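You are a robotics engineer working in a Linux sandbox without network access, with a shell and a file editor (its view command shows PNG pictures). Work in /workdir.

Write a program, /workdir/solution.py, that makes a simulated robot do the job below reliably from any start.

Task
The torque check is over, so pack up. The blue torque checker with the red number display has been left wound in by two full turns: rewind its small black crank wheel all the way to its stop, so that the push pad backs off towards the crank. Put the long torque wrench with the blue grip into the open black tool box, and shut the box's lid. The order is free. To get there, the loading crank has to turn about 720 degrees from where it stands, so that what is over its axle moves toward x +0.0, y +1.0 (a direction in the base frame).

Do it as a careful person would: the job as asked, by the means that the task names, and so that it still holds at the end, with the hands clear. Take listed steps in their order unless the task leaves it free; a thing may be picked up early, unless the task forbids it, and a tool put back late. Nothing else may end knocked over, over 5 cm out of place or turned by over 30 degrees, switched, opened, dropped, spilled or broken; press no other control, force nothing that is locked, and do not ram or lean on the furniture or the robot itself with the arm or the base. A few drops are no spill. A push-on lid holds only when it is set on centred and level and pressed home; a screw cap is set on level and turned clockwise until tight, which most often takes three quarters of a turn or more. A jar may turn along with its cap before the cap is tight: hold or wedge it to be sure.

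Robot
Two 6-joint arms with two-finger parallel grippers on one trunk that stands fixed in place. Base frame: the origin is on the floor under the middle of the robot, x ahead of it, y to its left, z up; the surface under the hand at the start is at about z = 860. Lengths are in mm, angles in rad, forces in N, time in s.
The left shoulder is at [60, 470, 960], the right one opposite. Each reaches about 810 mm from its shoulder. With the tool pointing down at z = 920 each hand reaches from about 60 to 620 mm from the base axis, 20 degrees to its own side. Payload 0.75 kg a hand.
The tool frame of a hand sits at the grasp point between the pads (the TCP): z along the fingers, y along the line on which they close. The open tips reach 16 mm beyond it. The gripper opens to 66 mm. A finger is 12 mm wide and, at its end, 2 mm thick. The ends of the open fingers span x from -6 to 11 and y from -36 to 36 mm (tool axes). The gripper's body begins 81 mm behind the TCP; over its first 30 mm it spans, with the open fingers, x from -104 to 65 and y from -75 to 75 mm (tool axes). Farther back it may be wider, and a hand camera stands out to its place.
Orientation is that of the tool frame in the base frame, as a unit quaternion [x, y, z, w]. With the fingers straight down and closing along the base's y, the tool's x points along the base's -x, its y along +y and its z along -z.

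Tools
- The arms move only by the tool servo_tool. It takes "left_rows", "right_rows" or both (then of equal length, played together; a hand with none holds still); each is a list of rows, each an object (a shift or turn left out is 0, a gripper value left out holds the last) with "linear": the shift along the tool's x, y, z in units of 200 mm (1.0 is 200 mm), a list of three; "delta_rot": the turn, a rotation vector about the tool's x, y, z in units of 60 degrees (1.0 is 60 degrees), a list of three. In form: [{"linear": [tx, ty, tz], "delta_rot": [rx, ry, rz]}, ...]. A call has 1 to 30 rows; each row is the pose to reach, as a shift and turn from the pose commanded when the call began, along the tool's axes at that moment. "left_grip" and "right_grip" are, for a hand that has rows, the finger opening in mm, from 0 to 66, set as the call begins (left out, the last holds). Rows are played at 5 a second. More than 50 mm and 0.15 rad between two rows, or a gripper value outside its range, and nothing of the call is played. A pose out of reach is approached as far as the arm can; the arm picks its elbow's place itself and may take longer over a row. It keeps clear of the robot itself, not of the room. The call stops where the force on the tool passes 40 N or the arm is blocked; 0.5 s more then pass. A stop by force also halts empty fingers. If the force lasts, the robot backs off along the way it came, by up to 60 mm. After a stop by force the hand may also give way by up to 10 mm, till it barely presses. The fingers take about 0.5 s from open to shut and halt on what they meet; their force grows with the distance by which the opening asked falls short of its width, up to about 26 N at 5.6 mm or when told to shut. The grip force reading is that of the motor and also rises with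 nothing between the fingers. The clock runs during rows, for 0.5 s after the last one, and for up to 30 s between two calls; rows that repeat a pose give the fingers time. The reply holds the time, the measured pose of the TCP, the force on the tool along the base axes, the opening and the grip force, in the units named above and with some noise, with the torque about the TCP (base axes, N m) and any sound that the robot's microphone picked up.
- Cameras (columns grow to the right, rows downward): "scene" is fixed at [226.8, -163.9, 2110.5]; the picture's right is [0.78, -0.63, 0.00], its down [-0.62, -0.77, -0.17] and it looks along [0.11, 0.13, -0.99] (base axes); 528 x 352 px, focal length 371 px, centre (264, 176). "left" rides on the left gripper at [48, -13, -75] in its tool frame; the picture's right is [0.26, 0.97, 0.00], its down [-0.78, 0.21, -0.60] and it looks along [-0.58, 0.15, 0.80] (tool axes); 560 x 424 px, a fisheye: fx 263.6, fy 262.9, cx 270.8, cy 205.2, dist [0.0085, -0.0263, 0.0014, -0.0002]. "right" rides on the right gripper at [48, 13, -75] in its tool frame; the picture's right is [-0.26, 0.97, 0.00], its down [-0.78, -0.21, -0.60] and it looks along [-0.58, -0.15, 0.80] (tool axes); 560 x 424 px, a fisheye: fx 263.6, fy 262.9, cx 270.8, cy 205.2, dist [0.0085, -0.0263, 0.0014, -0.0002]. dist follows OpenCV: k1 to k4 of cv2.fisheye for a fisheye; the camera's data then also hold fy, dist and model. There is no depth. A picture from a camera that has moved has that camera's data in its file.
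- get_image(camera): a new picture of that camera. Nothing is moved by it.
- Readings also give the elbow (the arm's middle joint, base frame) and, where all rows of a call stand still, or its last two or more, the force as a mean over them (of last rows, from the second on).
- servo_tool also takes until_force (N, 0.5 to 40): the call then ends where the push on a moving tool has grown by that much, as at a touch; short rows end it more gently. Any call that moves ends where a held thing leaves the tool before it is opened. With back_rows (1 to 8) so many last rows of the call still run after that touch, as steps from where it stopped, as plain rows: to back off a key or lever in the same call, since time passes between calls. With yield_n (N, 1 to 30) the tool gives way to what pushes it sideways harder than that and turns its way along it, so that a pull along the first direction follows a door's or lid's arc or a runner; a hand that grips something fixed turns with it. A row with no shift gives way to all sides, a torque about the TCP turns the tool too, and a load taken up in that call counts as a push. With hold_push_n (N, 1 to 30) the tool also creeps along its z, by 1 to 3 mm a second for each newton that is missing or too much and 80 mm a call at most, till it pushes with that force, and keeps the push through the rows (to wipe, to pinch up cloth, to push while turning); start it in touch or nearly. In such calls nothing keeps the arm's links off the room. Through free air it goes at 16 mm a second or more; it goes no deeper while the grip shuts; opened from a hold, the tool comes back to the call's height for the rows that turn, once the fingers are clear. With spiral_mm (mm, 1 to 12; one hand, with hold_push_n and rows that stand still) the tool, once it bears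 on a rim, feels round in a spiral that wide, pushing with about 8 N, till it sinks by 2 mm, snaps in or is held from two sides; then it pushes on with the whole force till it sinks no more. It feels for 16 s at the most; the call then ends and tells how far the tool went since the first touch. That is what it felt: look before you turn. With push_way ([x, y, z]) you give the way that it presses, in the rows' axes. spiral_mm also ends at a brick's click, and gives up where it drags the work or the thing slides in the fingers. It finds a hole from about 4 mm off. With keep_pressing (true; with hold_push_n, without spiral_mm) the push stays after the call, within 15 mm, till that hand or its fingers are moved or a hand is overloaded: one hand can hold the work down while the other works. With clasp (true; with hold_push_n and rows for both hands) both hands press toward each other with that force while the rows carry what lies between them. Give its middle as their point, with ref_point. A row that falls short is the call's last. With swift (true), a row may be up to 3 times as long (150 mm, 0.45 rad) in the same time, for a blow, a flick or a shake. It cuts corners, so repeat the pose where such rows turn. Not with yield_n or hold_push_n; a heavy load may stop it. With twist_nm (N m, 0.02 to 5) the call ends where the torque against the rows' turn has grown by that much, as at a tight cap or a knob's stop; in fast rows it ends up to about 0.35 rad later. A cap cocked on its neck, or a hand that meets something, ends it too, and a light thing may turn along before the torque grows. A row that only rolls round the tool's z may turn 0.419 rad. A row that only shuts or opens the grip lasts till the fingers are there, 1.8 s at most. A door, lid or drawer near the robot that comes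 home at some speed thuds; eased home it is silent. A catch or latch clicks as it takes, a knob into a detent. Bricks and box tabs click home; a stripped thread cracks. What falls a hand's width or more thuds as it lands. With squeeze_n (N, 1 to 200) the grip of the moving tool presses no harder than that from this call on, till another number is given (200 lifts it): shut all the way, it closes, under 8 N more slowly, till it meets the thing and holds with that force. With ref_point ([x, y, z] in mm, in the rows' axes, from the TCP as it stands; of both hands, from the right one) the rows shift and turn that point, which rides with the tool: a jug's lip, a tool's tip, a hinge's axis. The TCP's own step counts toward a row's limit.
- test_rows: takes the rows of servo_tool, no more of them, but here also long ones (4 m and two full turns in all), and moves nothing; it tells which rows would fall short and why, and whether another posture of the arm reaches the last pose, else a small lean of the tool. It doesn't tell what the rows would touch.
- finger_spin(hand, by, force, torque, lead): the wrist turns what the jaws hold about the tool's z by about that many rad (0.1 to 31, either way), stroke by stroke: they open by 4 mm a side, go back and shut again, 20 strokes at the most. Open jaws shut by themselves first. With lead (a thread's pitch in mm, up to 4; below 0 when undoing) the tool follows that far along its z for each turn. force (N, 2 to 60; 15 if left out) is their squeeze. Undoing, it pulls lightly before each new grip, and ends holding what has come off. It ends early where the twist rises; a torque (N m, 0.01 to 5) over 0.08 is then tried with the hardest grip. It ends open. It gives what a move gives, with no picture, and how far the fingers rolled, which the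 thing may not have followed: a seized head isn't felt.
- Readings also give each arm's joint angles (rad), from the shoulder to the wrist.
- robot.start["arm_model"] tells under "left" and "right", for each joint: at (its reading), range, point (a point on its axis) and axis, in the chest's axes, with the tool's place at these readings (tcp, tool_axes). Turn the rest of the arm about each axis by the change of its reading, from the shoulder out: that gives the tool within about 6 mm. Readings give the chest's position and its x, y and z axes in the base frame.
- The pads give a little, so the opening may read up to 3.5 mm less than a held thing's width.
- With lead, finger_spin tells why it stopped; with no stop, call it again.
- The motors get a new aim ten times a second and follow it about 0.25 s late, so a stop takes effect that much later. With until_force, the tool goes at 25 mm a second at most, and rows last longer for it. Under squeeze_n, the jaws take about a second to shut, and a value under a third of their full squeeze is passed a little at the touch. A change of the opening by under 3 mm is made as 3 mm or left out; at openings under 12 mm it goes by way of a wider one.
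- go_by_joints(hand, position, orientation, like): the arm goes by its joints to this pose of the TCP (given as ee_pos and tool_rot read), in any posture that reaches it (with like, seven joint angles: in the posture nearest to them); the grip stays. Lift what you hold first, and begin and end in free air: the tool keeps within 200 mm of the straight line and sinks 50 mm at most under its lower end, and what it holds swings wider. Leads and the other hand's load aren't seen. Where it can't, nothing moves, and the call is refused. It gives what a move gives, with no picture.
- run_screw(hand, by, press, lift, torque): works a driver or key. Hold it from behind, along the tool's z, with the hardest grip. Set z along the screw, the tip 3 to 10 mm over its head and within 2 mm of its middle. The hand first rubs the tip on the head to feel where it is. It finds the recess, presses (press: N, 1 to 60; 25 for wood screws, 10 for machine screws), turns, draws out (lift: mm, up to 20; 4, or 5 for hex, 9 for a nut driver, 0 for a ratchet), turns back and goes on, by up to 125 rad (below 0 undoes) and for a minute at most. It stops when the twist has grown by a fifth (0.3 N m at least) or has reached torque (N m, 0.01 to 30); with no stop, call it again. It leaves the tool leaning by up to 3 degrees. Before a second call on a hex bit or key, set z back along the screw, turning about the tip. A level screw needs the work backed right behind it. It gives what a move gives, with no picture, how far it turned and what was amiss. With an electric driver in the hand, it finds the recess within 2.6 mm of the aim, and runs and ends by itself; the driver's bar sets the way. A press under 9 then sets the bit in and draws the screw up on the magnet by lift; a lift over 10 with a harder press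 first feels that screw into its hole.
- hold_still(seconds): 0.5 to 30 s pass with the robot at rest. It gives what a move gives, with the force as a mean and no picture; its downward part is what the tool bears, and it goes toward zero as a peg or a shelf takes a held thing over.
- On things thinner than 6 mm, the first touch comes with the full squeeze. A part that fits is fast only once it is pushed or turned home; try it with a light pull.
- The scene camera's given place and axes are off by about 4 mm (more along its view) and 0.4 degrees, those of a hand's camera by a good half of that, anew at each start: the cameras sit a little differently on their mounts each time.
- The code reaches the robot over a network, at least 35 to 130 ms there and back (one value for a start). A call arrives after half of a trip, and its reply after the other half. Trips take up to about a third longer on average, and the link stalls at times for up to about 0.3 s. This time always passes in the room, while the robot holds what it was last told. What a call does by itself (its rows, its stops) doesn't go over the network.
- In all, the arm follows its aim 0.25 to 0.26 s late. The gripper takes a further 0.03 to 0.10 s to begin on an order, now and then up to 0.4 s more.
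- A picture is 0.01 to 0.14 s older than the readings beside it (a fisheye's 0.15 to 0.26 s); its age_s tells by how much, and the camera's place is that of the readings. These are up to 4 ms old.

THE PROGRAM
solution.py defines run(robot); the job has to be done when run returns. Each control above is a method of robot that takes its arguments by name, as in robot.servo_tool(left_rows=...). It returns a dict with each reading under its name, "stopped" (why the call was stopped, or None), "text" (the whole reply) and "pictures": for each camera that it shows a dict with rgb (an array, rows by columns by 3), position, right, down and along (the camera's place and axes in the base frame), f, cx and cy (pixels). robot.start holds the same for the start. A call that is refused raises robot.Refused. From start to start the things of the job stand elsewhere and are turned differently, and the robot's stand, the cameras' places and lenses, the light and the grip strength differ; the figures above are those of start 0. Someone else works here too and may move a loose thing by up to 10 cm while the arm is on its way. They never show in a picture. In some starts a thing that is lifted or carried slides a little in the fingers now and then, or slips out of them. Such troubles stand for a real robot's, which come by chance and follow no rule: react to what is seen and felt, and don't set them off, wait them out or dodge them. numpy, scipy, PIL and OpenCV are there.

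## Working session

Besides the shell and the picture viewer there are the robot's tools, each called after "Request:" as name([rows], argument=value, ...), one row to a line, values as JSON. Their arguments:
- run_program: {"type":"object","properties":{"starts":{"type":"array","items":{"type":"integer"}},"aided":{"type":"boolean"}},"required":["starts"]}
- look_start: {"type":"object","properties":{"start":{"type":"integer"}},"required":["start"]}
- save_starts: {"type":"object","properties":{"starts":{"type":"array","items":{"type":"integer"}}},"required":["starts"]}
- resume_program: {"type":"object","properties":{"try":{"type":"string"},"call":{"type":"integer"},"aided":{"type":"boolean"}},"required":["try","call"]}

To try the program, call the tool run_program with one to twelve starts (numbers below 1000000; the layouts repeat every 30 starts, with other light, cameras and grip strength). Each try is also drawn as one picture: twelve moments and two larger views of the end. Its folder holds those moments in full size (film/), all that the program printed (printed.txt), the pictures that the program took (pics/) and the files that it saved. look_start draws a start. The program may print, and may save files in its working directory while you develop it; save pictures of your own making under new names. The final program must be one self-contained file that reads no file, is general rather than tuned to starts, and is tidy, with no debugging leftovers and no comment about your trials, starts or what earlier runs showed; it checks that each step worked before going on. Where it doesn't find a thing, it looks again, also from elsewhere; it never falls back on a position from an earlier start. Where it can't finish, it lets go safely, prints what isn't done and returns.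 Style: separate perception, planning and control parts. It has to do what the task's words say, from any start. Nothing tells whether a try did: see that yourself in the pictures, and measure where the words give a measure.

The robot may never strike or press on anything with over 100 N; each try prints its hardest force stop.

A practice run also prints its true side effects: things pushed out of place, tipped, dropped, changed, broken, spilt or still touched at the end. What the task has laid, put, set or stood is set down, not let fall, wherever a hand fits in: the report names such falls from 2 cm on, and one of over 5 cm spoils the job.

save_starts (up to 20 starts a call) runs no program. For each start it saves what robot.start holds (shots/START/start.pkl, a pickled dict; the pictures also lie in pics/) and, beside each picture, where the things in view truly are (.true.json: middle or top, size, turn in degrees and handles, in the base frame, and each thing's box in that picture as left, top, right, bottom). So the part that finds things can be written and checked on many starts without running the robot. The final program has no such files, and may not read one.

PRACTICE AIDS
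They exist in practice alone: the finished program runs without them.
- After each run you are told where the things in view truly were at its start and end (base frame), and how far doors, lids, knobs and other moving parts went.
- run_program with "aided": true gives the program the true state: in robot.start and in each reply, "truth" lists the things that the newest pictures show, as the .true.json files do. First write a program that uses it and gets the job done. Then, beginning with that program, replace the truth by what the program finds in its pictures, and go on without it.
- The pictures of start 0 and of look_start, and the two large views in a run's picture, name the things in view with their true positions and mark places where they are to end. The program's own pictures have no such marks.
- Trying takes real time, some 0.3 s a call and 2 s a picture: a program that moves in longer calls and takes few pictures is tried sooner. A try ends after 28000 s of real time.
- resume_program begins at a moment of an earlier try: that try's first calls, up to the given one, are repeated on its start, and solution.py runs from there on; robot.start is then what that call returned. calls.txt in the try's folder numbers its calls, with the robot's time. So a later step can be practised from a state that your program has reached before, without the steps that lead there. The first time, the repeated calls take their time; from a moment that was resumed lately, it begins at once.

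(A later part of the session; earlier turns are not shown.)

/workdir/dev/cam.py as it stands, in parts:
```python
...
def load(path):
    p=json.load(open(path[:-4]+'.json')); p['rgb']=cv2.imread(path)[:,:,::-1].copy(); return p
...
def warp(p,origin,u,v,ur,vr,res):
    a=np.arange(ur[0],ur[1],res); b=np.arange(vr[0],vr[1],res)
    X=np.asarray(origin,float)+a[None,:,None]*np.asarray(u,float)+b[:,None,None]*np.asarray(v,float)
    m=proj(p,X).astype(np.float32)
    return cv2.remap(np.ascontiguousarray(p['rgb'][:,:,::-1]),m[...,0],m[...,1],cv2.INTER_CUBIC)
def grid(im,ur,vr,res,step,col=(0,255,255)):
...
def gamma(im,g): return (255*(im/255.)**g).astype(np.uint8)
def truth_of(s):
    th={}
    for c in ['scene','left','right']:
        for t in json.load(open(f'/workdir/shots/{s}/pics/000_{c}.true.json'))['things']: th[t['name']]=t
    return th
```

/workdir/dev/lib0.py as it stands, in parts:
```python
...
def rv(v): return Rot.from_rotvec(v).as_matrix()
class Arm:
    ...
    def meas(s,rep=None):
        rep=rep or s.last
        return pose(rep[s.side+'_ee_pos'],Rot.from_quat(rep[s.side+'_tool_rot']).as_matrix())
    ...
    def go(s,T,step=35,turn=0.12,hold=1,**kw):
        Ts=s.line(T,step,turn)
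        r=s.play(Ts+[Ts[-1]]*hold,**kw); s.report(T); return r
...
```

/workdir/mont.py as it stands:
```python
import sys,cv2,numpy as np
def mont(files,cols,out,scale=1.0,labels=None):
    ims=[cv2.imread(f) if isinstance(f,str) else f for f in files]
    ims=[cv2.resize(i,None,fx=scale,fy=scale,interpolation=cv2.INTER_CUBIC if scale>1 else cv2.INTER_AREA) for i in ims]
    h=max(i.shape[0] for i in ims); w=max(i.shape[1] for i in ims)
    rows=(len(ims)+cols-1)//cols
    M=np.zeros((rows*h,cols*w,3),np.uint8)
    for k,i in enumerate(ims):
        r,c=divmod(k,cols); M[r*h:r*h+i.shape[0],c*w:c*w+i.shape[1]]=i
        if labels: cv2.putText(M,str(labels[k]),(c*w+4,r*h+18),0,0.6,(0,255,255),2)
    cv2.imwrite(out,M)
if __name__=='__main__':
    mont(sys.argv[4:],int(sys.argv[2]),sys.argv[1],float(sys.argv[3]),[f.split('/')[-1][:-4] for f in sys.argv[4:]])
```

```bash
cd /workdir; grep -v '^right_\|^left_\|^chest' runs/004_start0/printed.txt | cut -c1-220 | head -56; python3 mont.py v/a.png 4 0.8 $(ls runs/004_start0/pics/*.png | tail -n +4 | head -16)
```

```text
left t 2.0 pos [ 424.7  438.4 1051.8] err [-2.3   0.64  2.76] rot [0.19 0.03 0.11] F [-7.2, -2.4, -0.8] open 66.0 q [-0.218, 0.056, 0.0, 1.646, 0.581, 1.585, -0.251]
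left t 3.8 pos [427.5 400.5 995.4] err [0.5  2.27 4.13] rot [ 0.19 -0.4   0.24] F [3.3, 1.5, 7.2] open 66.0 q [-0.117, 0.08, 0.0, 1.808, 0.607, 1.367, -0.278]
left t 5.8 pos [428.7 370.8 951.4] err [1.7  3.06 4.7 ] rot [ 0.08 -0.44  0.14] F [3.4, 0.4, 6.9] open 66.0 q [-0.037, 0.133, 0.0, 1.897, 0.646, 1.208, -0.304]
left t 10.3 pos [427.6 369.7 949. ] err [0.6  1.96 2.3 ] rot [ 0.19 -0.12  0.4 ] F [-1.2, 0.9, 3.5] open 13.2 q [-0.033, 0.134, 0.0, 1.904, 0.646, 1.201, -0.298]
time_s: 10.3
left joints allow a turn about the tool's z of: [2.618, -3.316]
left t 11.7 pos [428.3 386.  944.9] err [ 1.3  -6.49  8.45] rot [-0.64 -0.37  0.35] F [-0.7, -5.0, 10.2] open 13.2 q [-0.084, 0.145, 0.0, 1.909, 0.656, 1.218, -0.354]
   cmd 45 true 26.799999999999955 [[427.0, 386.0, 946.0]] meas ang 28.151995338608334 r 33.91179735726195 -0.0 10.1
left t 13.6 pos [428.  400.8 918.8] err [ 1.   -1.94  7.1 ] rot [-0.17 -0.12  0.4 ] F [-1.5, -0.5, 8.3] open 12.1 q [-0.12, 0.194, 0.0, 1.939, 0.658, 1.176, -0.428]
   cmd 90 true 74.60000000000002 [[427.0, 404.0, 924.0]] meas ang 82.96658354030515 r 31.033530253582178 -0.0 9.5
left t 15.5 pos [428.9 396.2 892.1] err [1.9  3.71 5.15] rot [ 0.44 -0.19  0.54] F [1.5, 4.0, 9.4] open 11.0 q [-0.103, 0.239, 0.0, 1.972, 0.675, 1.096, -0.464]
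   cmd 135 true 112.10000000000002 [[427.0, 402.0, 902.0]] meas ang 131.15494610437966 r 34.79727000786122 -0.0 9.4
left t 17.5 pos [428.3 385.3 875.8] err [ 1.3  17.56 -0.9 ] rot [ 1.6  -0.05  0.62] F [-6.2, 17.0, 5.8] open 9.8 q [-0.065, 0.264, 0.0, 1.993, 0.681, 1.033, -0.457]
   cmd 180 true 135.29999999999995 [[427.0, 395.0, 890.0]] meas ang 158.67899399994573 r 42.080042775643705 -0.0 10.1
STOPPED stopped in row 4 (left hand): the force on the tool passed its limit at 40 N (the readings are from after the stop); the commanded pose is now the measured one
left t 19.2 pos [428.2 385.6 875.7] err [0. 0. 0.] rot [0. 0. 0.] F [-4.0, 1.6, 2.8] open 9.8 q [-0.065, 0.264, 0.0, 1.993, 0.677, 1.033, -0.457]
   cmd 225 true 135.20000000000005 [[427.0, 395.0, 890.0]] meas ang 158.34956718532973 r 42.2829752973936 -0.0 10.1
left t 20.6 pos [428.4 375.2 883.4] err [  0.2 -10.4   7.7] rot [-1.56 -0.13  0.39] F [-1.5, -5.8, 9.9] open 37.2 q [-0.047, 0.251, 0.0, 1.993, 0.707, 1.044, -0.445]
left t 22.6 pos [ 427.3  436.6 1037.3] err [  0.3   -1.16 -11.74] rot [-0.43  1.59  0.11] F [0.2, -1.7, -9.4] open 39.8 q [-0.213, 0.086, 0.0, 1.66, 0.586, 1.567, -0.258]
right t 24.6 pos [ 413.5 -419.1  996.7] err [-0.5 -0.1  3.7] rot [-0.11 -0.46  0.11] F [0.1, -1.4, 5.3] open 50.0 q [0.145, 0.01, 0.0, 1.772, -0.002, 1.354, 0.141]
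right t 26.6 pos [ 416.4 -418.2  907.5] err [2.4 0.8 4.5] rot [ 0.   -0.57  0.11] F [2.6, 0.3, 6.8] open 50.0 q [0.145, 0.119, 0.0, 1.951, -0.002, 1.063, 0.145]
right t 27.9 pos [ 416.5 -418.   902.9] err [2.5 1.  4.9] rot [-0.11 -0.46  0.11] F [3.2, 0.4, 8.3] open 50.0 q [0.145, 0.127, 0.0, 1.957, -0.002, 1.049, 0.145]
right t 29.1 pos [ 416.5 -418.1  897.5] err [2.5 0.9 4.5] rot [-0.11 -0.46  0.11] F [3.3, -0.3, 6.7] open 50.0 q [0.145, 0.136, 0.0, 1.965, -0.002, 1.031, 0.145]
right t 30.2 pos [ 416.  -418.1  892.2] err [2.  0.9 4.2] rot [-0.11 -0.46  0.11] F [3.1, 1.4, 6.6] open 50.0 q [0.145, 0.143, 0.0, 1.974, -0.002, 1.016, 0.145]
right t 31.4 pos [ 416.5 -418.   888. ] err [2.5 1.  5. ] rot [ 0.   -0.57  0.11] F [2.9, 0.3, 6.4] open 50.0 q [0.145, 0.152, 0.0, 1.981, -0.003, 1.0, 0.145]
right t 32.6 pos [ 416.5 -418.1  882.9] err [2.5 0.9 4.9] rot [-0.11 -0.46  0.11] F [2.5, -0.3, 6.1] open 50.0 q [0.145, 0.162, 0.0, 1.986, -0.003, 0.986, 0.145]
right t 33.7 pos [ 416.7 -418.1  877.1] err [2.7 0.9 4.1] rot [-0.11 -0.46  0.11] F [3.2, -1.2, 6.8] open 50.0 q [0.147, 0.173, 0.0, 1.993, -0.003, 0.967, 0.145]
right t 34.9 pos [ 417.  -418.1  876.1] err [3.  0.9 8.1] rot [ 0.   -0.69  0.11] F [2.1, 0.1, 18.3] open 49.6 q [0.147, 0.175, 0.0, 1.995, -0.003, 0.962, 0.145]
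right t 36.1 pos [ 417.3 -418.1  875.9] err [ 3.3  0.9 12.9] rot [ 0.   -1.15  0.46] F [1.0, -1.1, 29.0] open 49.4 q [0.145, 0.173, 0.0, 2.0, -0.003, 0.953, 0.138]
right t 37.5 pos [ 416.9 -418.3  876.3] err [2.9 0.7 5.3] rot [ 0.   -1.03  0.46] F [-3.5, -0.2, 8.0] open 49.9 q [0.145, 0.171, 0.0, 2.0, -0.003, 0.955, 0.138]
right t 39.3 pos [ 416.8 -415.5  876.3] err [2.8 3.5 5.3] rot [ 0.34 -1.03  0.23] F [-3.4, 2.6, 6.5] open 13.9 q [0.148, 0.171, 0.0, 2.0, 0.005, 0.953, 0.141]
right t 41.7 pos [ 409.1 -418.7  917.5] err [ -4.9   0.3 -15.5] rot [-0.46  2.75  0.23] F [0.2, -0.8, -15.2] open 13.8 q [0.145, 0.117, 0.0, 1.918, 0.0, 1.155, 0.141]
time_s: 41.7
right joints allow a turn about the tool's z of: [2.793, -3.142]
stops so far: 1, the hardest at 40 N
{'name': 'torque wrench', 'centre': [406.0, -420.0, 915.0], 'size': [332.0, 30.0, 26.0], 'yaw': 0.0, 'tilt': 2, 'foot_top_z': [896.0, 934.0]}
{'name': 'torque wrench', 'centre': [407.0, -420.0, 916.0], 'size': [332.0, 30.0, 26.0], 'yaw': 0.0, 'tilt': 2, 'foot_top_z': [898.0, 935.0]}
right t 46.8 pos [ 415.2 -418.   876.2] err [1.2 1.  3.2] rot [ 0.   -0.11  0.23] F [5.3, 0.0, 9.8] open 13.8 q [0.145, 0.175, 0.0, 1.995, 0.0, 0.97, 0.141]
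right t 51.0 pos [ 414.9 -418.8 1061.7] err [  0.9   0.2 -11.3] rot [-0.11  1.6   0.23] F [-1.4, -1.1, -9.2] open 49.8 q [0.141, 0.016, 0.0, 1.546, 0.002, 1.607, 0.138]
left t 53.1 pos [ 353.   298.4 1190.8] err [ 3.  -1.6 -9.2] rot [0.51 1.35 0.53] F [3.1, 0.9, -5.2] open 0.0 q [0.298, -0.325, 0.0, 1.587, 0.405, 1.419, 0.246]
[[-0.18  0.94  0.3 ]
 [ 0.47  0.35 -0.81]
 [-0.86  0.   -0.51]]
left t 55.9 pos [ 393.4  116.6 1152.7] err [-1.35  1.82 -2.17] rot [0.89 0.01 0.49] F [-12.5, 9.0, -7.1] open 0.0 q [0.621, -0.084, 0.0, 1.682, 0.754, 0.754, -0.934]
left t 57.1 pos [ 412.8   68.9 1121.7] err [-0.13  2.61 -2.87] rot [ 1.   -0.38  0.43] F [-12.6, 11.2, -5.6] open 0.0 q [0.695, 0.066, 0.0, 1.606, 0.754, 0.646, -0.937]
left t 58.6 pos [ 412.    61.4 1130.7] err [ 1.41  2.3  -1.61] rot [ 0.7  -0.61  0.63] F [-12.0, 11.8, -7.0] open 0.0 q [0.712, 0.077, 0.0, 1.567, 0.719, 0.651, -0.887]
   102 105.0 [447.0, -216.0, 921.0] []
left t 60.0 pos [ 408.3   50.5 1140.3] err [ 1.03  1.56 -1.69] rot [ 0.7  -0.61  0.63] F [-13.1, 12.0, -8.9] open 0.0 q [0.738, 0.089, 0.0, 1.517, 0.661, 0.66, -0.813]
   98 105.0 [447.0, -216.0, 921.0] []
left t 61.3 pos [ 404.4   39.6 1148.5] err [ 0.65  1.45 -2.4 ] rot [ 0.81 -0.56  0.52] F [-12.6, 13.3, -9.4] open 0.0 q [0.766, 0.105, 0.0, 1.47, 0.609, 0.672, -0.747]
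   94 105.0 [447.0, -216.0, 921.0] []
left t 62.7 pos [ 402.1   29.3 1155.9] err [ 2.06  2.5  -3.1 ] rot [ 0.87 -0.53  0.7 ] F [-13.1, 15.1, -10.5] open 0.0 q [0.791, 0.124, 0.0, 1.419, 0.555, 0.684, -0.681]
   90 105.0 [447.0, -216.0, 922.0] []
left t 64.1 pos [ 400.1   18.3 1163. ] err [ 3.93  3.36 -3.25] rot [ 0.97 -0.65  0.97] F [-12.5, 16.1, -9.2] open 0.0 q [0.815, 0.147, 0.0, 1.365, 0.506, 0.696, -0.62]
   86 101.3 [447.0, -216.0, 922.0] []
left t 65.4 pos [ 395.8    5.1 1169.5] err [ 3.64  2.47 -3.11] rot [ 0.97 -0.65  0.97] F [-11.9, 16.5, -10.7] open 0.0 q [0.845, 0.175, 0.0, 1.306, 0.456, 0.714, -0.557]
```

View /workdir/v/a.png

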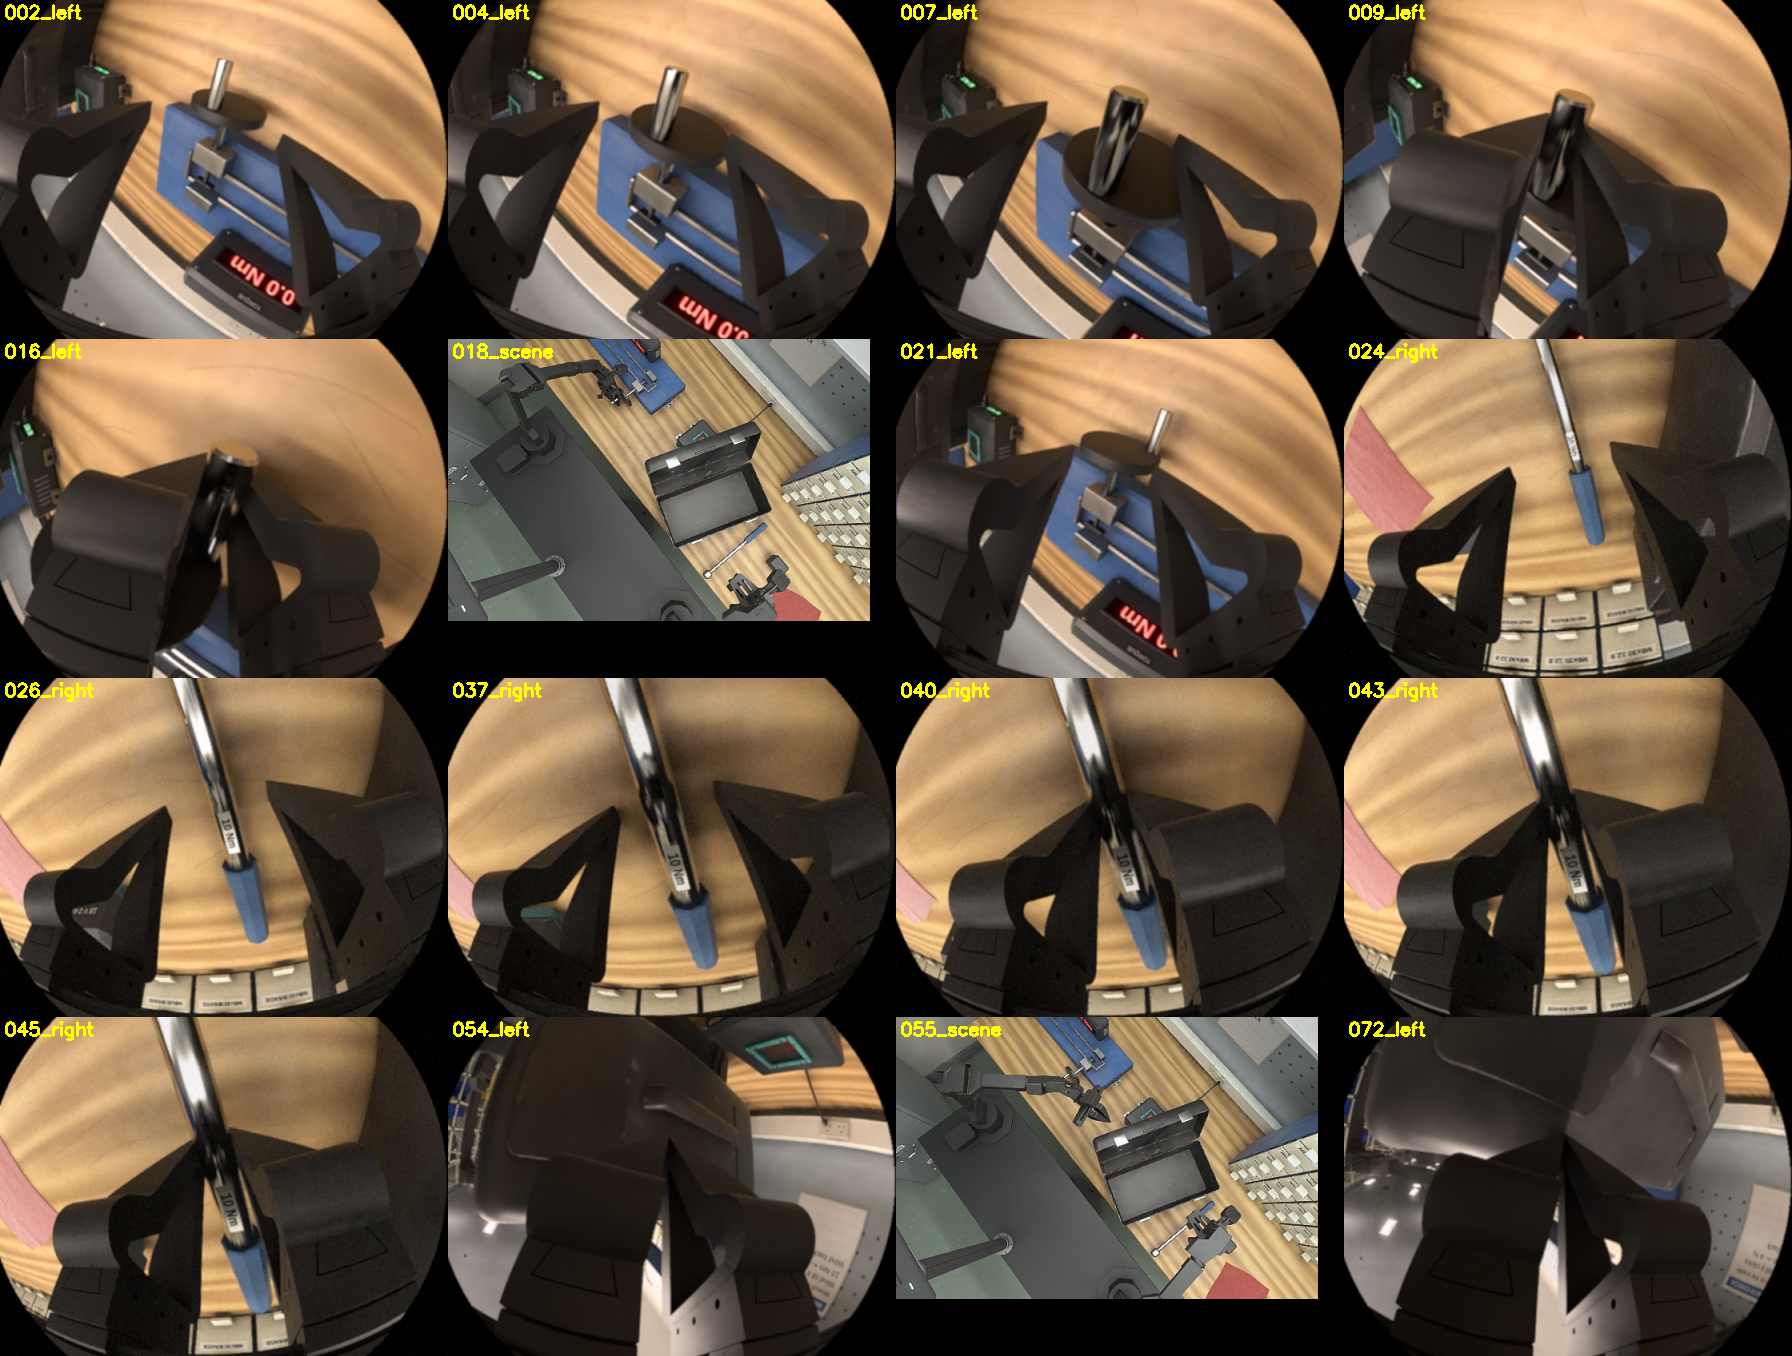

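```bash
cd /workdir; python3 - <<'E'
import pickle,sys; sys.path.insert(0,'dev')
from cam import *; from mont import mont
ims=[]
for s in (8,16,19):
    p=load(f'shots/{s}/pics/000_scene.png'); th=truth_of(s); o=np.array(th['tool box']['centre']); 
    P=np.array(th['tool box lid']['pivot']); b=P-o; b[2]=0; b/=np.linalg.norm(b); ax=np.cross(b,[0,0,1]); print(s,np.linalg.norm((P-o)[:2]),ax,th['tool box']['yaw'])
    o[2]=983
    ur=(-240,240); vr=(-140,140)
    ims.append(grid(gamma(warp(p,o,ax,b,ur,vr,0.55),0.6),ur,vr,0.55,20))
    a=np.radians(105); U=-b*np.cos(a)+np.array([0,0,1])*np.sin(a); W=b*np.sin(a)+np.array([0,0,1])*np.cos(a)
    vr=(-140,140)
    ims.append(grid(gamma(warp(p,P+208*U,ax,W,ur,vr,0.55),0.6),ur,vr,0.55,20))
mont(ims,2,'v/a.png')
E
```

```text
8 106.04244433244644 [ 0.02829056 -0.99959974  0.        ] -88.0
16 106.25441167311595 [ 0.81878953 -0.57409381  0.        ] -35.0
19 106.0 [ 0. -1.  0.] -90.0
```

View /workdir/v/a.png

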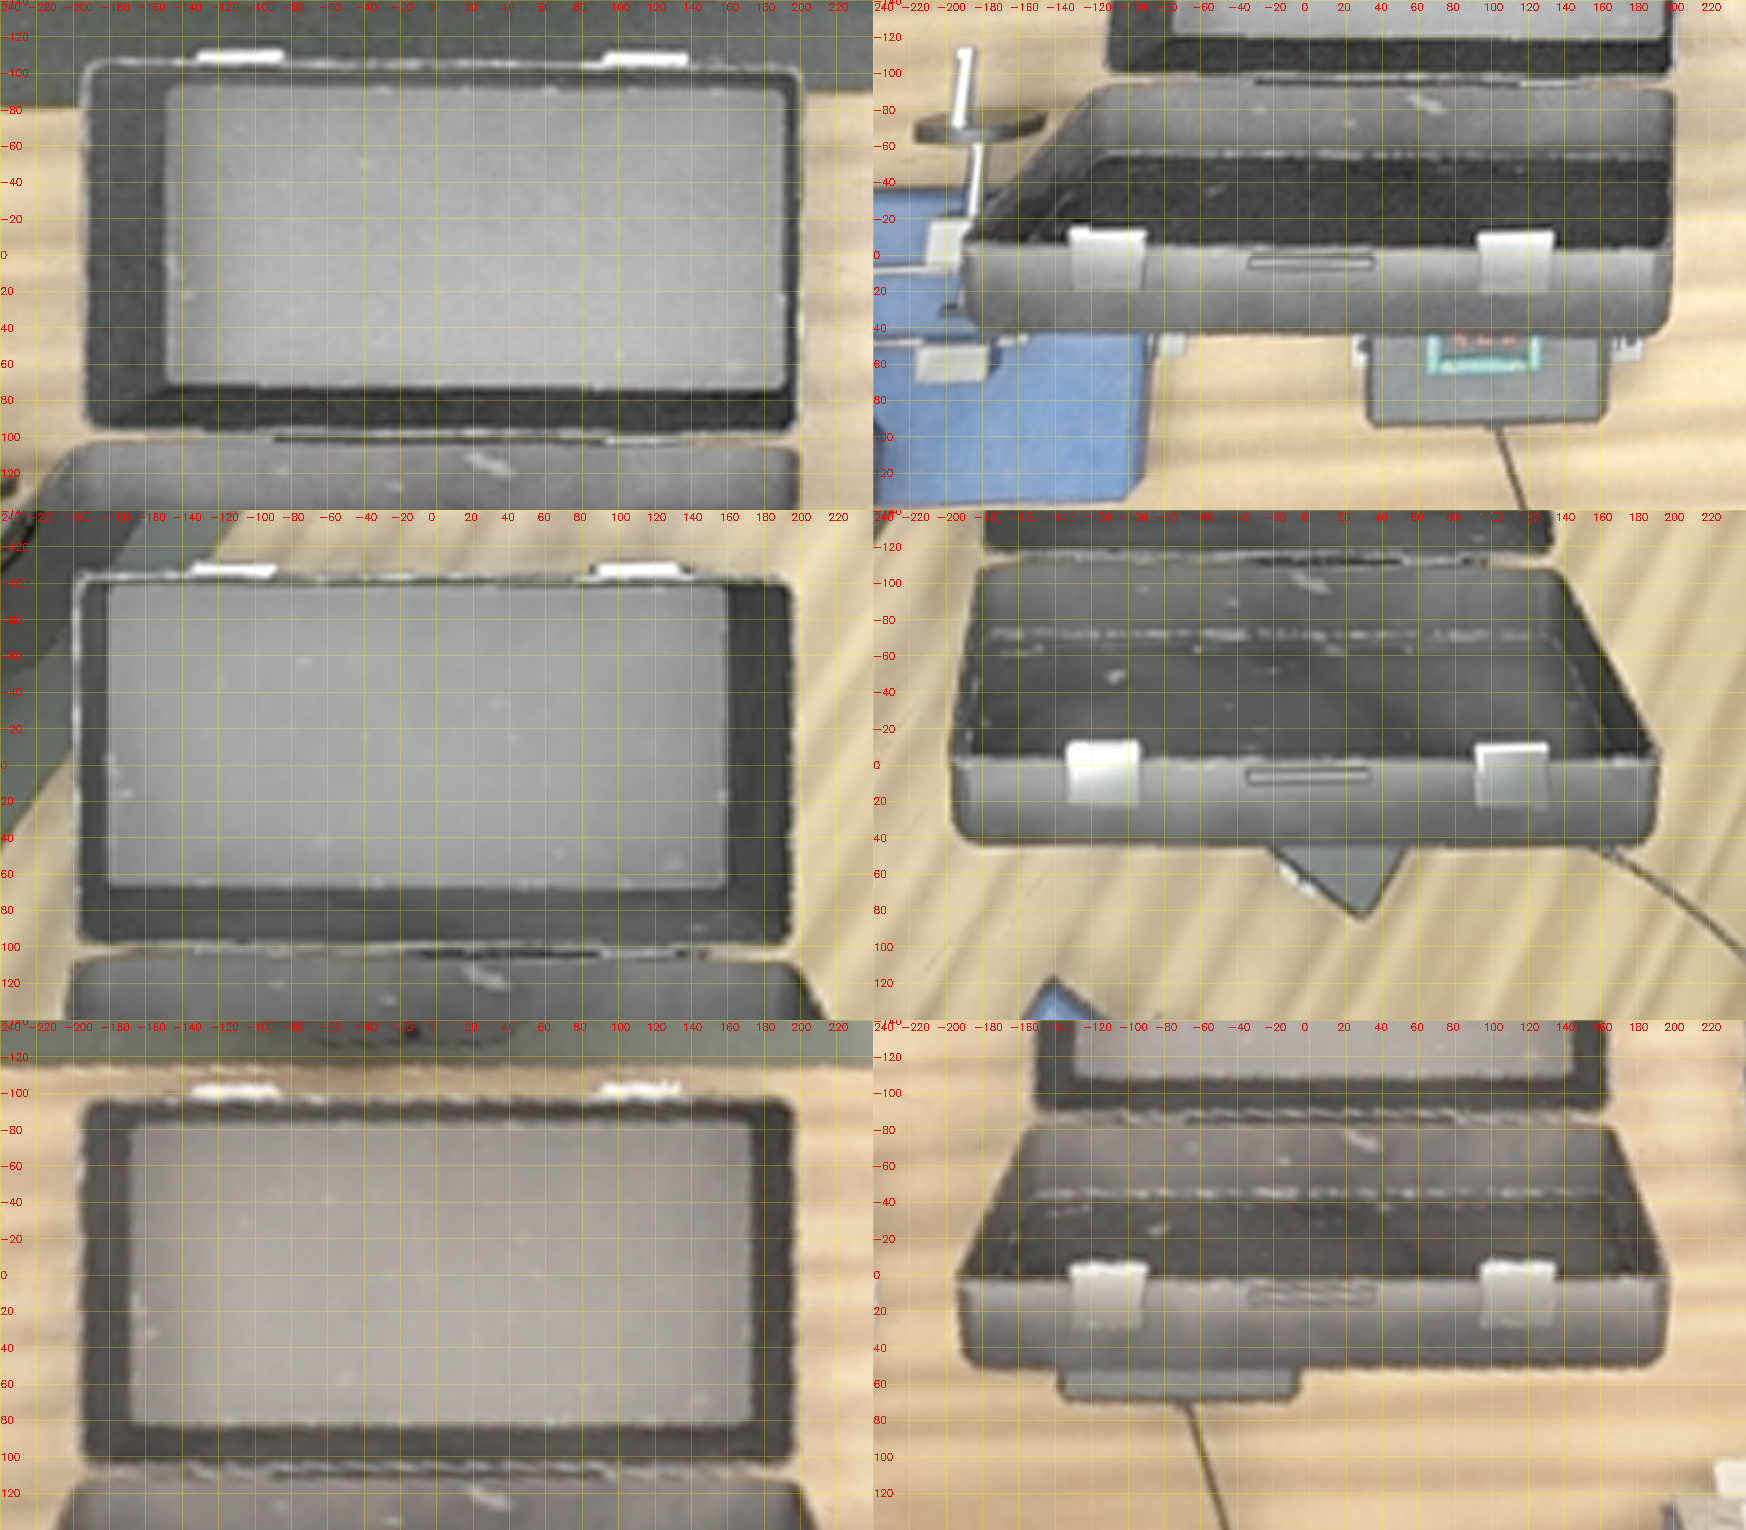

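```bash
cd /workdir; python3 - <<'E'
import pickle,sys; sys.path.insert(0,'dev')
from cam import *; from mont import mont
def crop(f,box,sc,step=20):
    i=cv2.imread(f); x0,y0,x1,y1=box
    M=np.array([[sc,0,-x0*sc],[0,sc,-y0*sc]],float)
    im=cv2.warpAffine(i,M,(int((x1-x0)*sc),int((y1-y0)*sc)),flags=cv2.INTER_CUBIC)
    return grid(gamma(im,0.7),(x0,x1),(y0,y1),1/sc,step)
mont([crop('runs/002_start0/pics/004_left.png',(130,110,410,340),3.2),crop('runs/004_start0/pics/004_left.png',(160,70,440,340),3.2),crop('runs/002_start0/pics/002_left.png',(140,90,480,320),2.6),crop('runs/004_start0/pics/002_left.png',(180,60,500,380),2.6)],2,'v/a.png')
E
```

```text
(no output)
```

View /workdir/v/a.png

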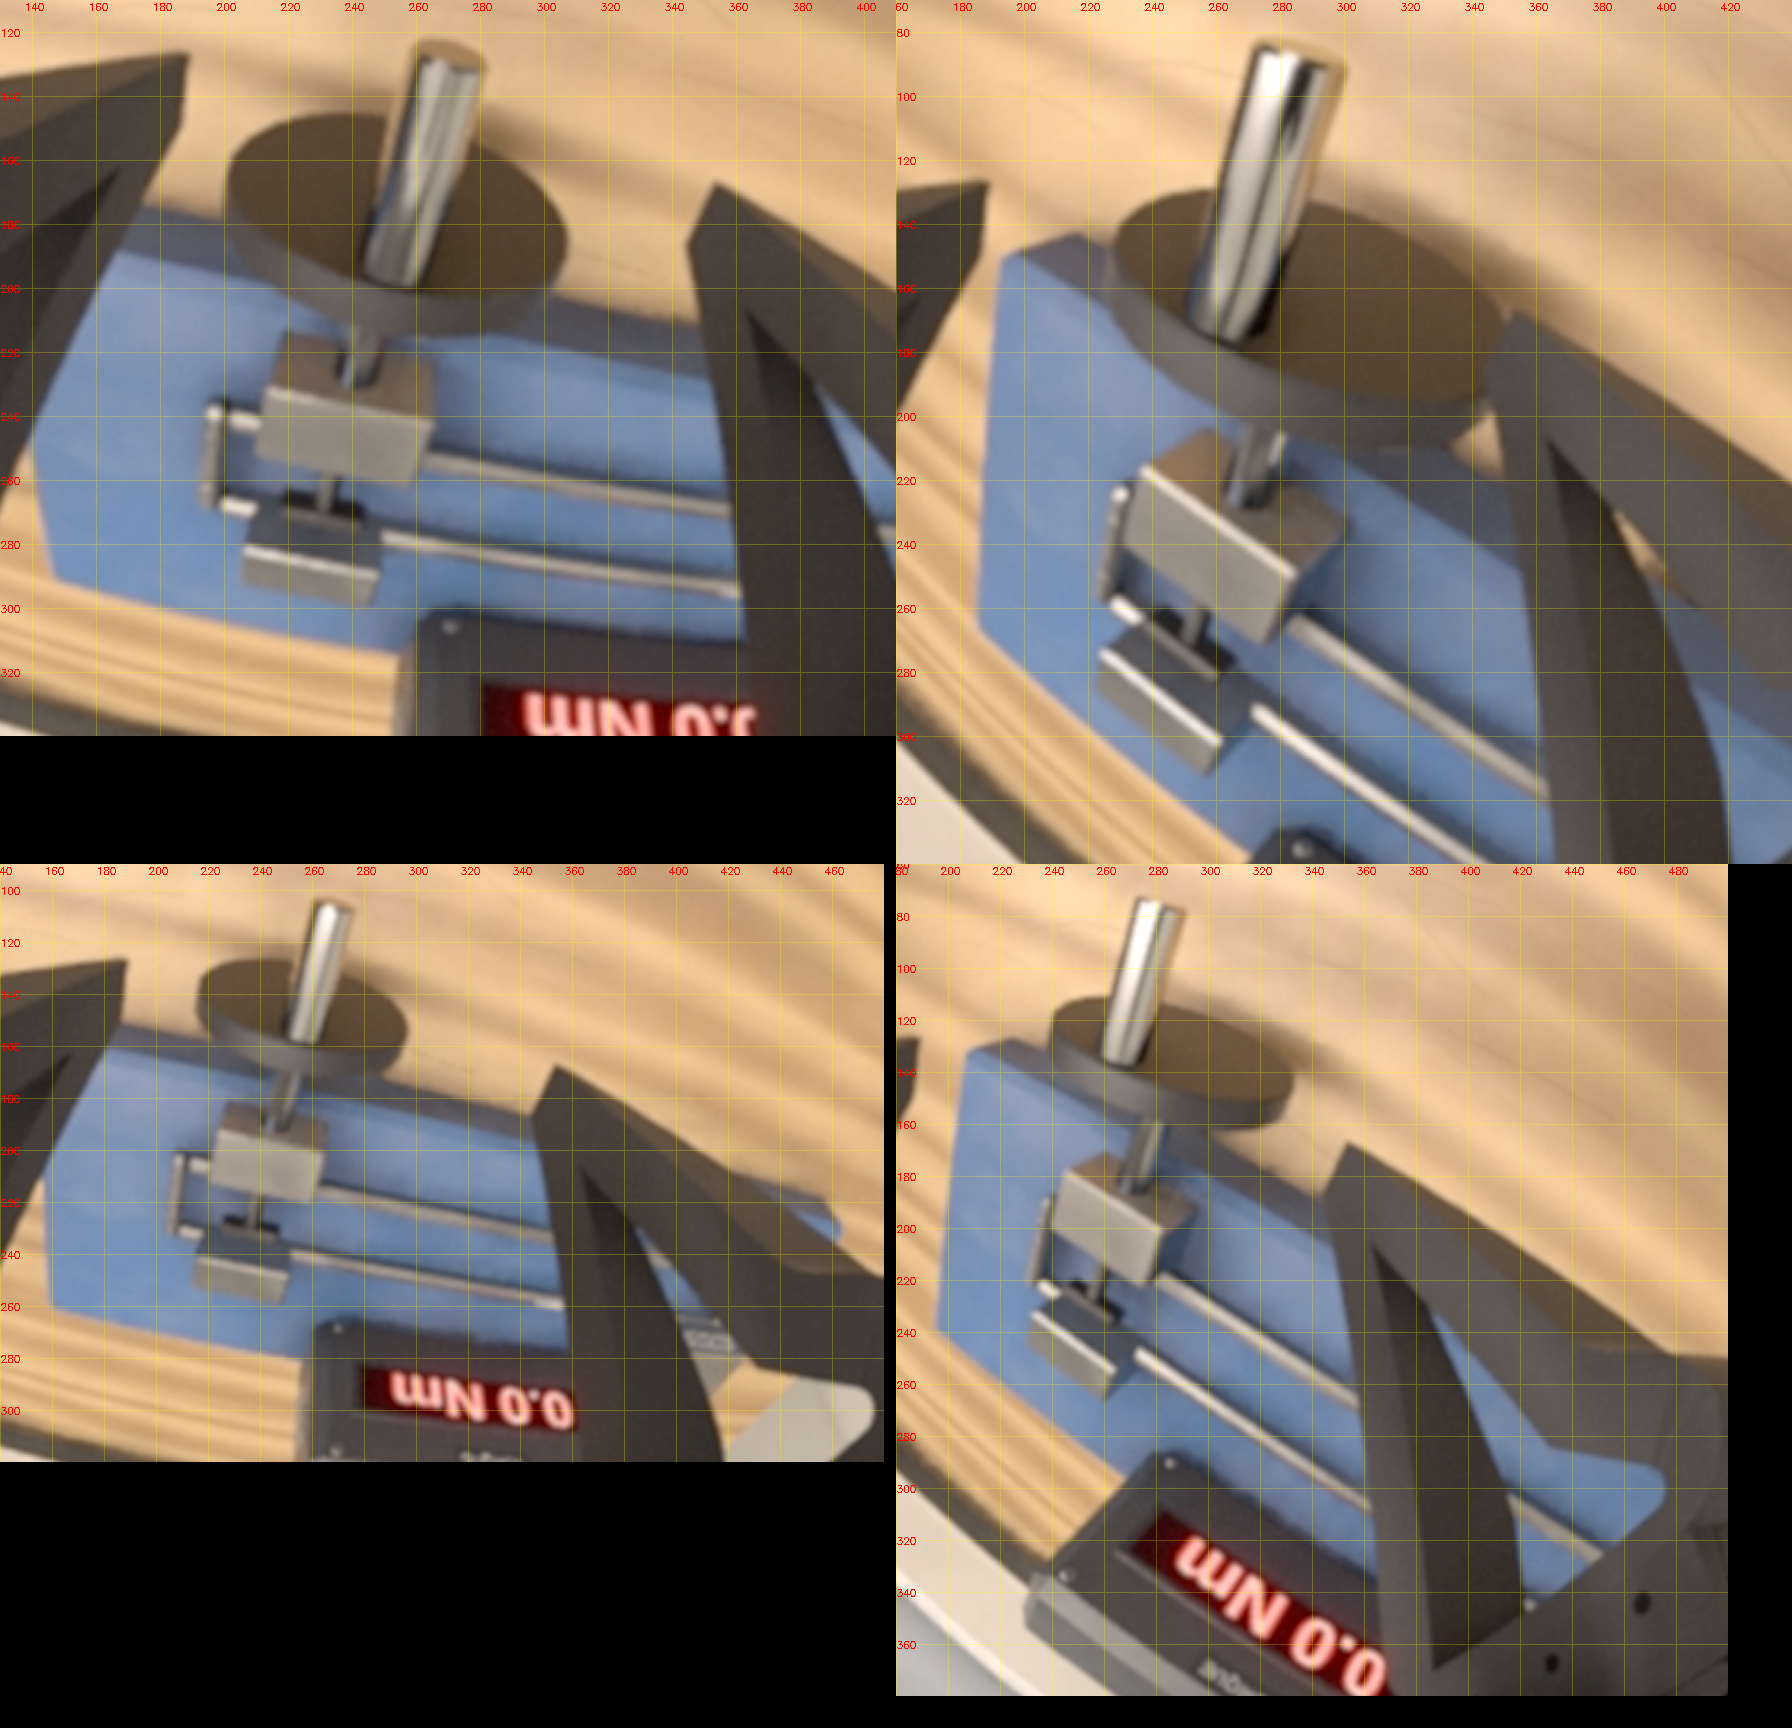

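```bash
cd /workdir; mkdir -p src; cat > src/a_geometry.py <<'E'
"""Packs up a torque checking bench: wrench into the tool box, lid shut, crank wound back.

Lengths are in mm and angles in rad, in the robot's base frame. Poses are 4x4 matrices.
"""
from dataclasses import dataclass, replace

import cv2
import numpy as np
from scipy.spatial.transform import Rotation

rad = np.radians
X, Y, Z = np.eye(3)


class Trouble(Exception):
    """A step did not work."""


# ======================================================================================
# Geometry
# ======================================================================================

def unit(v):
    v = np.asarray(v, float)
    return v / np.maximum(np.linalg.norm(v, axis=-1, keepdims=True), 1e-9)


def wrap(angle):
    return (angle + np.pi) % (2 * np.pi) - np.pi


def frame(position=(0, 0, 0), rotation=np.eye(3)):
    """Pose(s) from position(s) and rotation matrix(es)."""
    position, rotation = np.asarray(position, float), np.asarray(rotation, float)
    pose = np.zeros(np.broadcast_shapes(position.shape[:-1], rotation.shape[:-2]) + (4, 4))
    pose[..., :3, :3], pose[..., :3, 3], pose[..., 3, 3] = rotation, position, 1
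    return pose


def spin(vector):
    """Rotation matrix(es) of rotation vector(s)."""
    vector = np.asarray(vector, float)
    return Rotation.from_rotvec(vector.reshape(-1, 3)).as_matrix().reshape(vector.shape + (3,))


def turn(axis, angle):
    """Rotation matrix(es) about one axis."""
    return spin(np.multiply.outer(angle, axis))


def rotation_vector(rotation):
    return Rotation.from_matrix(rotation).as_rotvec()


def carry(pose, points):
    """Points (..., n, 3) given in the frame(s) `pose`, in the parent frame."""
    return points @ np.swapaxes(pose[..., :3, :3], -1, -2) + pose[..., None, :3, 3]


def shifted(pose, offset):
    return frame(pose[..., :3, 3] + offset, pose[..., :3, :3])


def flat_pose(x, y, z, yaw):
    return frame(np.stack(np.broadcast_arrays(x, y, z), -1), turn(Z, yaw))


def heading(pose):
    return np.arctan2(pose[..., 1, 0], pose[..., 0, 0])


def pose_line(start, end, step, step_turn=0.08):
    """Evenly spaced poses after `start`, up to and including `end`."""
    shift = end[:3, 3] - start[:3, 3]
    swing = rotation_vector(end[:3, :3] @ start[:3, :3].T)
    count = int(max(1, np.ceil(np.linalg.norm(shift) / step), np.ceil(np.linalg.norm(swing) / step_turn)))
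    part = np.arange(1, count + 1)[:, None] / count
    return frame(start[:3, 3] + part * shift, spin(part * swing) @ start[:3, :3])


def lattice(*axes):
    """All combinations of the values on the axes, one per row."""
    return np.stack(np.meshgrid(*axes, indexing="ij"), -1).reshape(-1, len(axes))


POINTING_DOWN = np.column_stack([-X, Y, -Z])
E
cat > src/kin.py <<'E'
class Kinematics:
    """An arm's six joints: waist, shoulder, elbow, forearm roll, wrist bend, tool roll.

    Only postures with the elbow up and a positive wrist bend are used, so a pose has one solution.
    """
    TOOL = np.column_stack([-Z, Y, X])
    LEAST_BEND = 0.2

    def __init__(self, model, chest):
        shoulder, elbow, wrist = (np.array(model["point"][i]) for i in (1, 3, 5))
        self.shoulder = shoulder + chest
        self.upper, self.fore = np.linalg.norm(elbow - shoulder), np.linalg.norm(wrist - elbow)
        self.hand = np.linalg.norm(model["tcp"] - wrist)
        self.crook = np.arctan2((elbow - shoulder)[0], (elbow - shoulder)[2]) - model["at"][1]
        self.low, self.high = np.array(model["range"])[[0, 1, 3, 4, 5, 6]].T
        self.low[4] = self.LEAST_BEND

    def links(self, q):
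        """Elbow position(s) and tool pose(s) for joint angles (..., 6)."""
        waist = turn(Z, q[..., 0])
        elbow = self.shoulder + (waist @ turn(Y, q[..., 1] + self.crook))[..., 2] * self.upper
        forearm = waist @ turn(Y, q[..., 1] + q[..., 2] - np.pi / 2)
        hand = forearm @ turn(X, q[..., 3]) @ turn(Y, q[..., 4]) @ turn(X, q[..., 5])
        return elbow, frame(elbow + forearm[..., 0] * self.fore + hand[..., 0] * self.hand, hand @ self.TOOL)

    def pose(self, q):
        return self.links(q)[1]

    def joints(self, pose):
        """Joint angles for tool pose(s); the arm is stretched out towards what it cannot reach."""
        wrist = pose[..., :3, 3] - pose[..., :3, 2] * self.hand - self.shoulder
        out, up = np.hypot(wrist[..., 0], wrist[..., 1]), wrist[..., 2]
        span = np.hypot(out, up)
        waist = np.arctan2(wrist[..., 1], wrist[..., 0])
        spread = (self.upper ** 2 + span ** 2 - self.fore ** 2) / (2 * self.upper * span)
        lean = np.arctan2(out, up) - np.arccos(np.clip(spread, -1, 1))
        dip = -np.arctan2(up - self.upper * np.cos(lean), out - self.upper * np.sin(lean))
        m = np.swapaxes(turn(Z, waist) @ turn(Y, dip), -1, -2) @ pose[..., :3, :3] @ self.TOOL.T
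        return np.stack([waist, lean - self.crook, dip - lean + self.crook + np.pi / 2,
                         np.arctan2(m[..., 1, 0], -m[..., 2, 0]), np.arccos(np.clip(m[..., 0, 0], -1, 1)),
                         np.arctan2(m[..., 0, 1], m[..., 0, 2])], -1)

    def slack(self, q):
        """How far the joints are from their limits, and the elbow from being straight."""
        to_limits = np.minimum(q - self.low, self.high - q).min(-1)
        return np.minimum(to_limits, q[..., 2] - self.crook - 0.25)
E
cat src/a_geometry.py src/kin.py > /tmp/k.py; python3 - <<'E'
import sys,pickle; sys.path.insert(0,'/tmp')
from k import *
for s in (0,3,7):
  st=pickle.load(open(f'/workdir/shots/{s}/start.pkl','rb'))
  for side in('left','right'):
    K=Kinematics(st['arm_model'][side],np.array(st['chest position']))
    T=frame(st[side+'_ee_pos'],Rotation.from_quat(st[side+'_tool_rot']).as_matrix())
    q=K.joints(T); print(K.upper,K.fore,K.hand,K.crook,K.shoulder,q.round(3),st[side+'_joint angles'],np.abs(K.pose(q)-T).max())
E
cat src/a_geometry.py src/kin.py dev/lib0.py > solution.py; cat >> solution.py <<'E'
def run(robot):
    rng=np.random.default_rng(0); out={}
    for side,y in(('left',470),('right',-470)):
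        A=Arm(robot,side); K=Kinematics(robot.start['arm_model'][side],np.array(robot.start['chest position']))
        q0=K.joints(pose([400,y*1.15,1080],rv([-0.3*np.sign(y),-0.4,0])@POINTING_DOWN)); log=[(A.cmd,A.last[side+'_joint angles'],A.meas(),A.last[side+'_force'])]
        q=q0
        for k in range(26):
            if k%2==0: q=q0+rng.uniform(-1,1,6)*[0.15,0.15,0.15,0.3,0.25,0.4]
            else: q=q+rng.uniform(-1,1,6)*0.06
            A.go(K.pose(q),hold=0); log.append((A.cmd,A.last[side+'_joint angles'],A.meas(),A.last[side+'_force']))
            if k%8==7:
                A.last=robot.hold_still(seconds=1); log.append((A.cmd,A.last[side+'_joint angles'],A.meas(),A.last[side+'_force']))
        out[side]=log
    pickle.dump((robot.start['arm_model'],out),open('fr.pkl','wb'))
E
```

```text
305.83794728581347 300.00588327564515 199.70726075934243 0.1957852766565106 [ 59.8 470.  959.9] [ 1.000e-03 -3.370e-01  1.586e+00  0.000e+00  1.900e+00  3.000e-03] [-0.002, -0.337, 0.0, 1.587, 0.0, 1.902, -0.003] 5.684341886080802e-14
305.894916597187 299.9737655195867 199.70585870224235 0.19593222669043178 [  59.8 -470.   959.9] [-0.    -0.334  1.583  0.002  1.901 -0.002] [0.0, -0.337, 0.0, 1.585, 0.002, 1.901, -0.002] 2.2737367544323206e-13
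305.8809899290899 299.94314461244153 199.70383070937822 0.19590595043641795 [ 59.8 469.8 960.1] [-0.003 -0.335  1.584  0.002  1.899 -0.004] [0.003, -0.335, 0.0, 1.585, -0.002, 1.901, 0.003] 6.661338147750939e-16
305.894916597187 300.00554994866343 199.8044544048005 0.19610222669043179 [  59.8 -470.2  960.1] [-1.000e-03 -3.360e-01  1.584e+00  2.000e-03  1.900e+00 -0.000e+00] [0.0, -0.337, 0.0, 1.583, 0.002, 1.901, -0.002] 1.1368683772161603e-13
305.82390357851364 299.97408221378055 199.70463189420522 0.19610901424497082 [ 60.  469.9 960.1] [-1.000e-03 -3.360e-01  1.585e+00  2.000e-03  1.900e+00 -3.000e-03] [0.002, -0.337, 0.0, 1.587, -0.002, 1.899, 0.002] 5.684341886080802e-14
305.88097358286274 299.94222777061583 199.70513263308982 0.19607595043641796 [  60.  -470.1  960.1] [ 0.002 -0.335  1.585 -0.002  1.9    0.005] [0.002, -0.335, 0.0, 1.585, -0.002, 1.901, 0.003] 1.1368683772161603e-13
```

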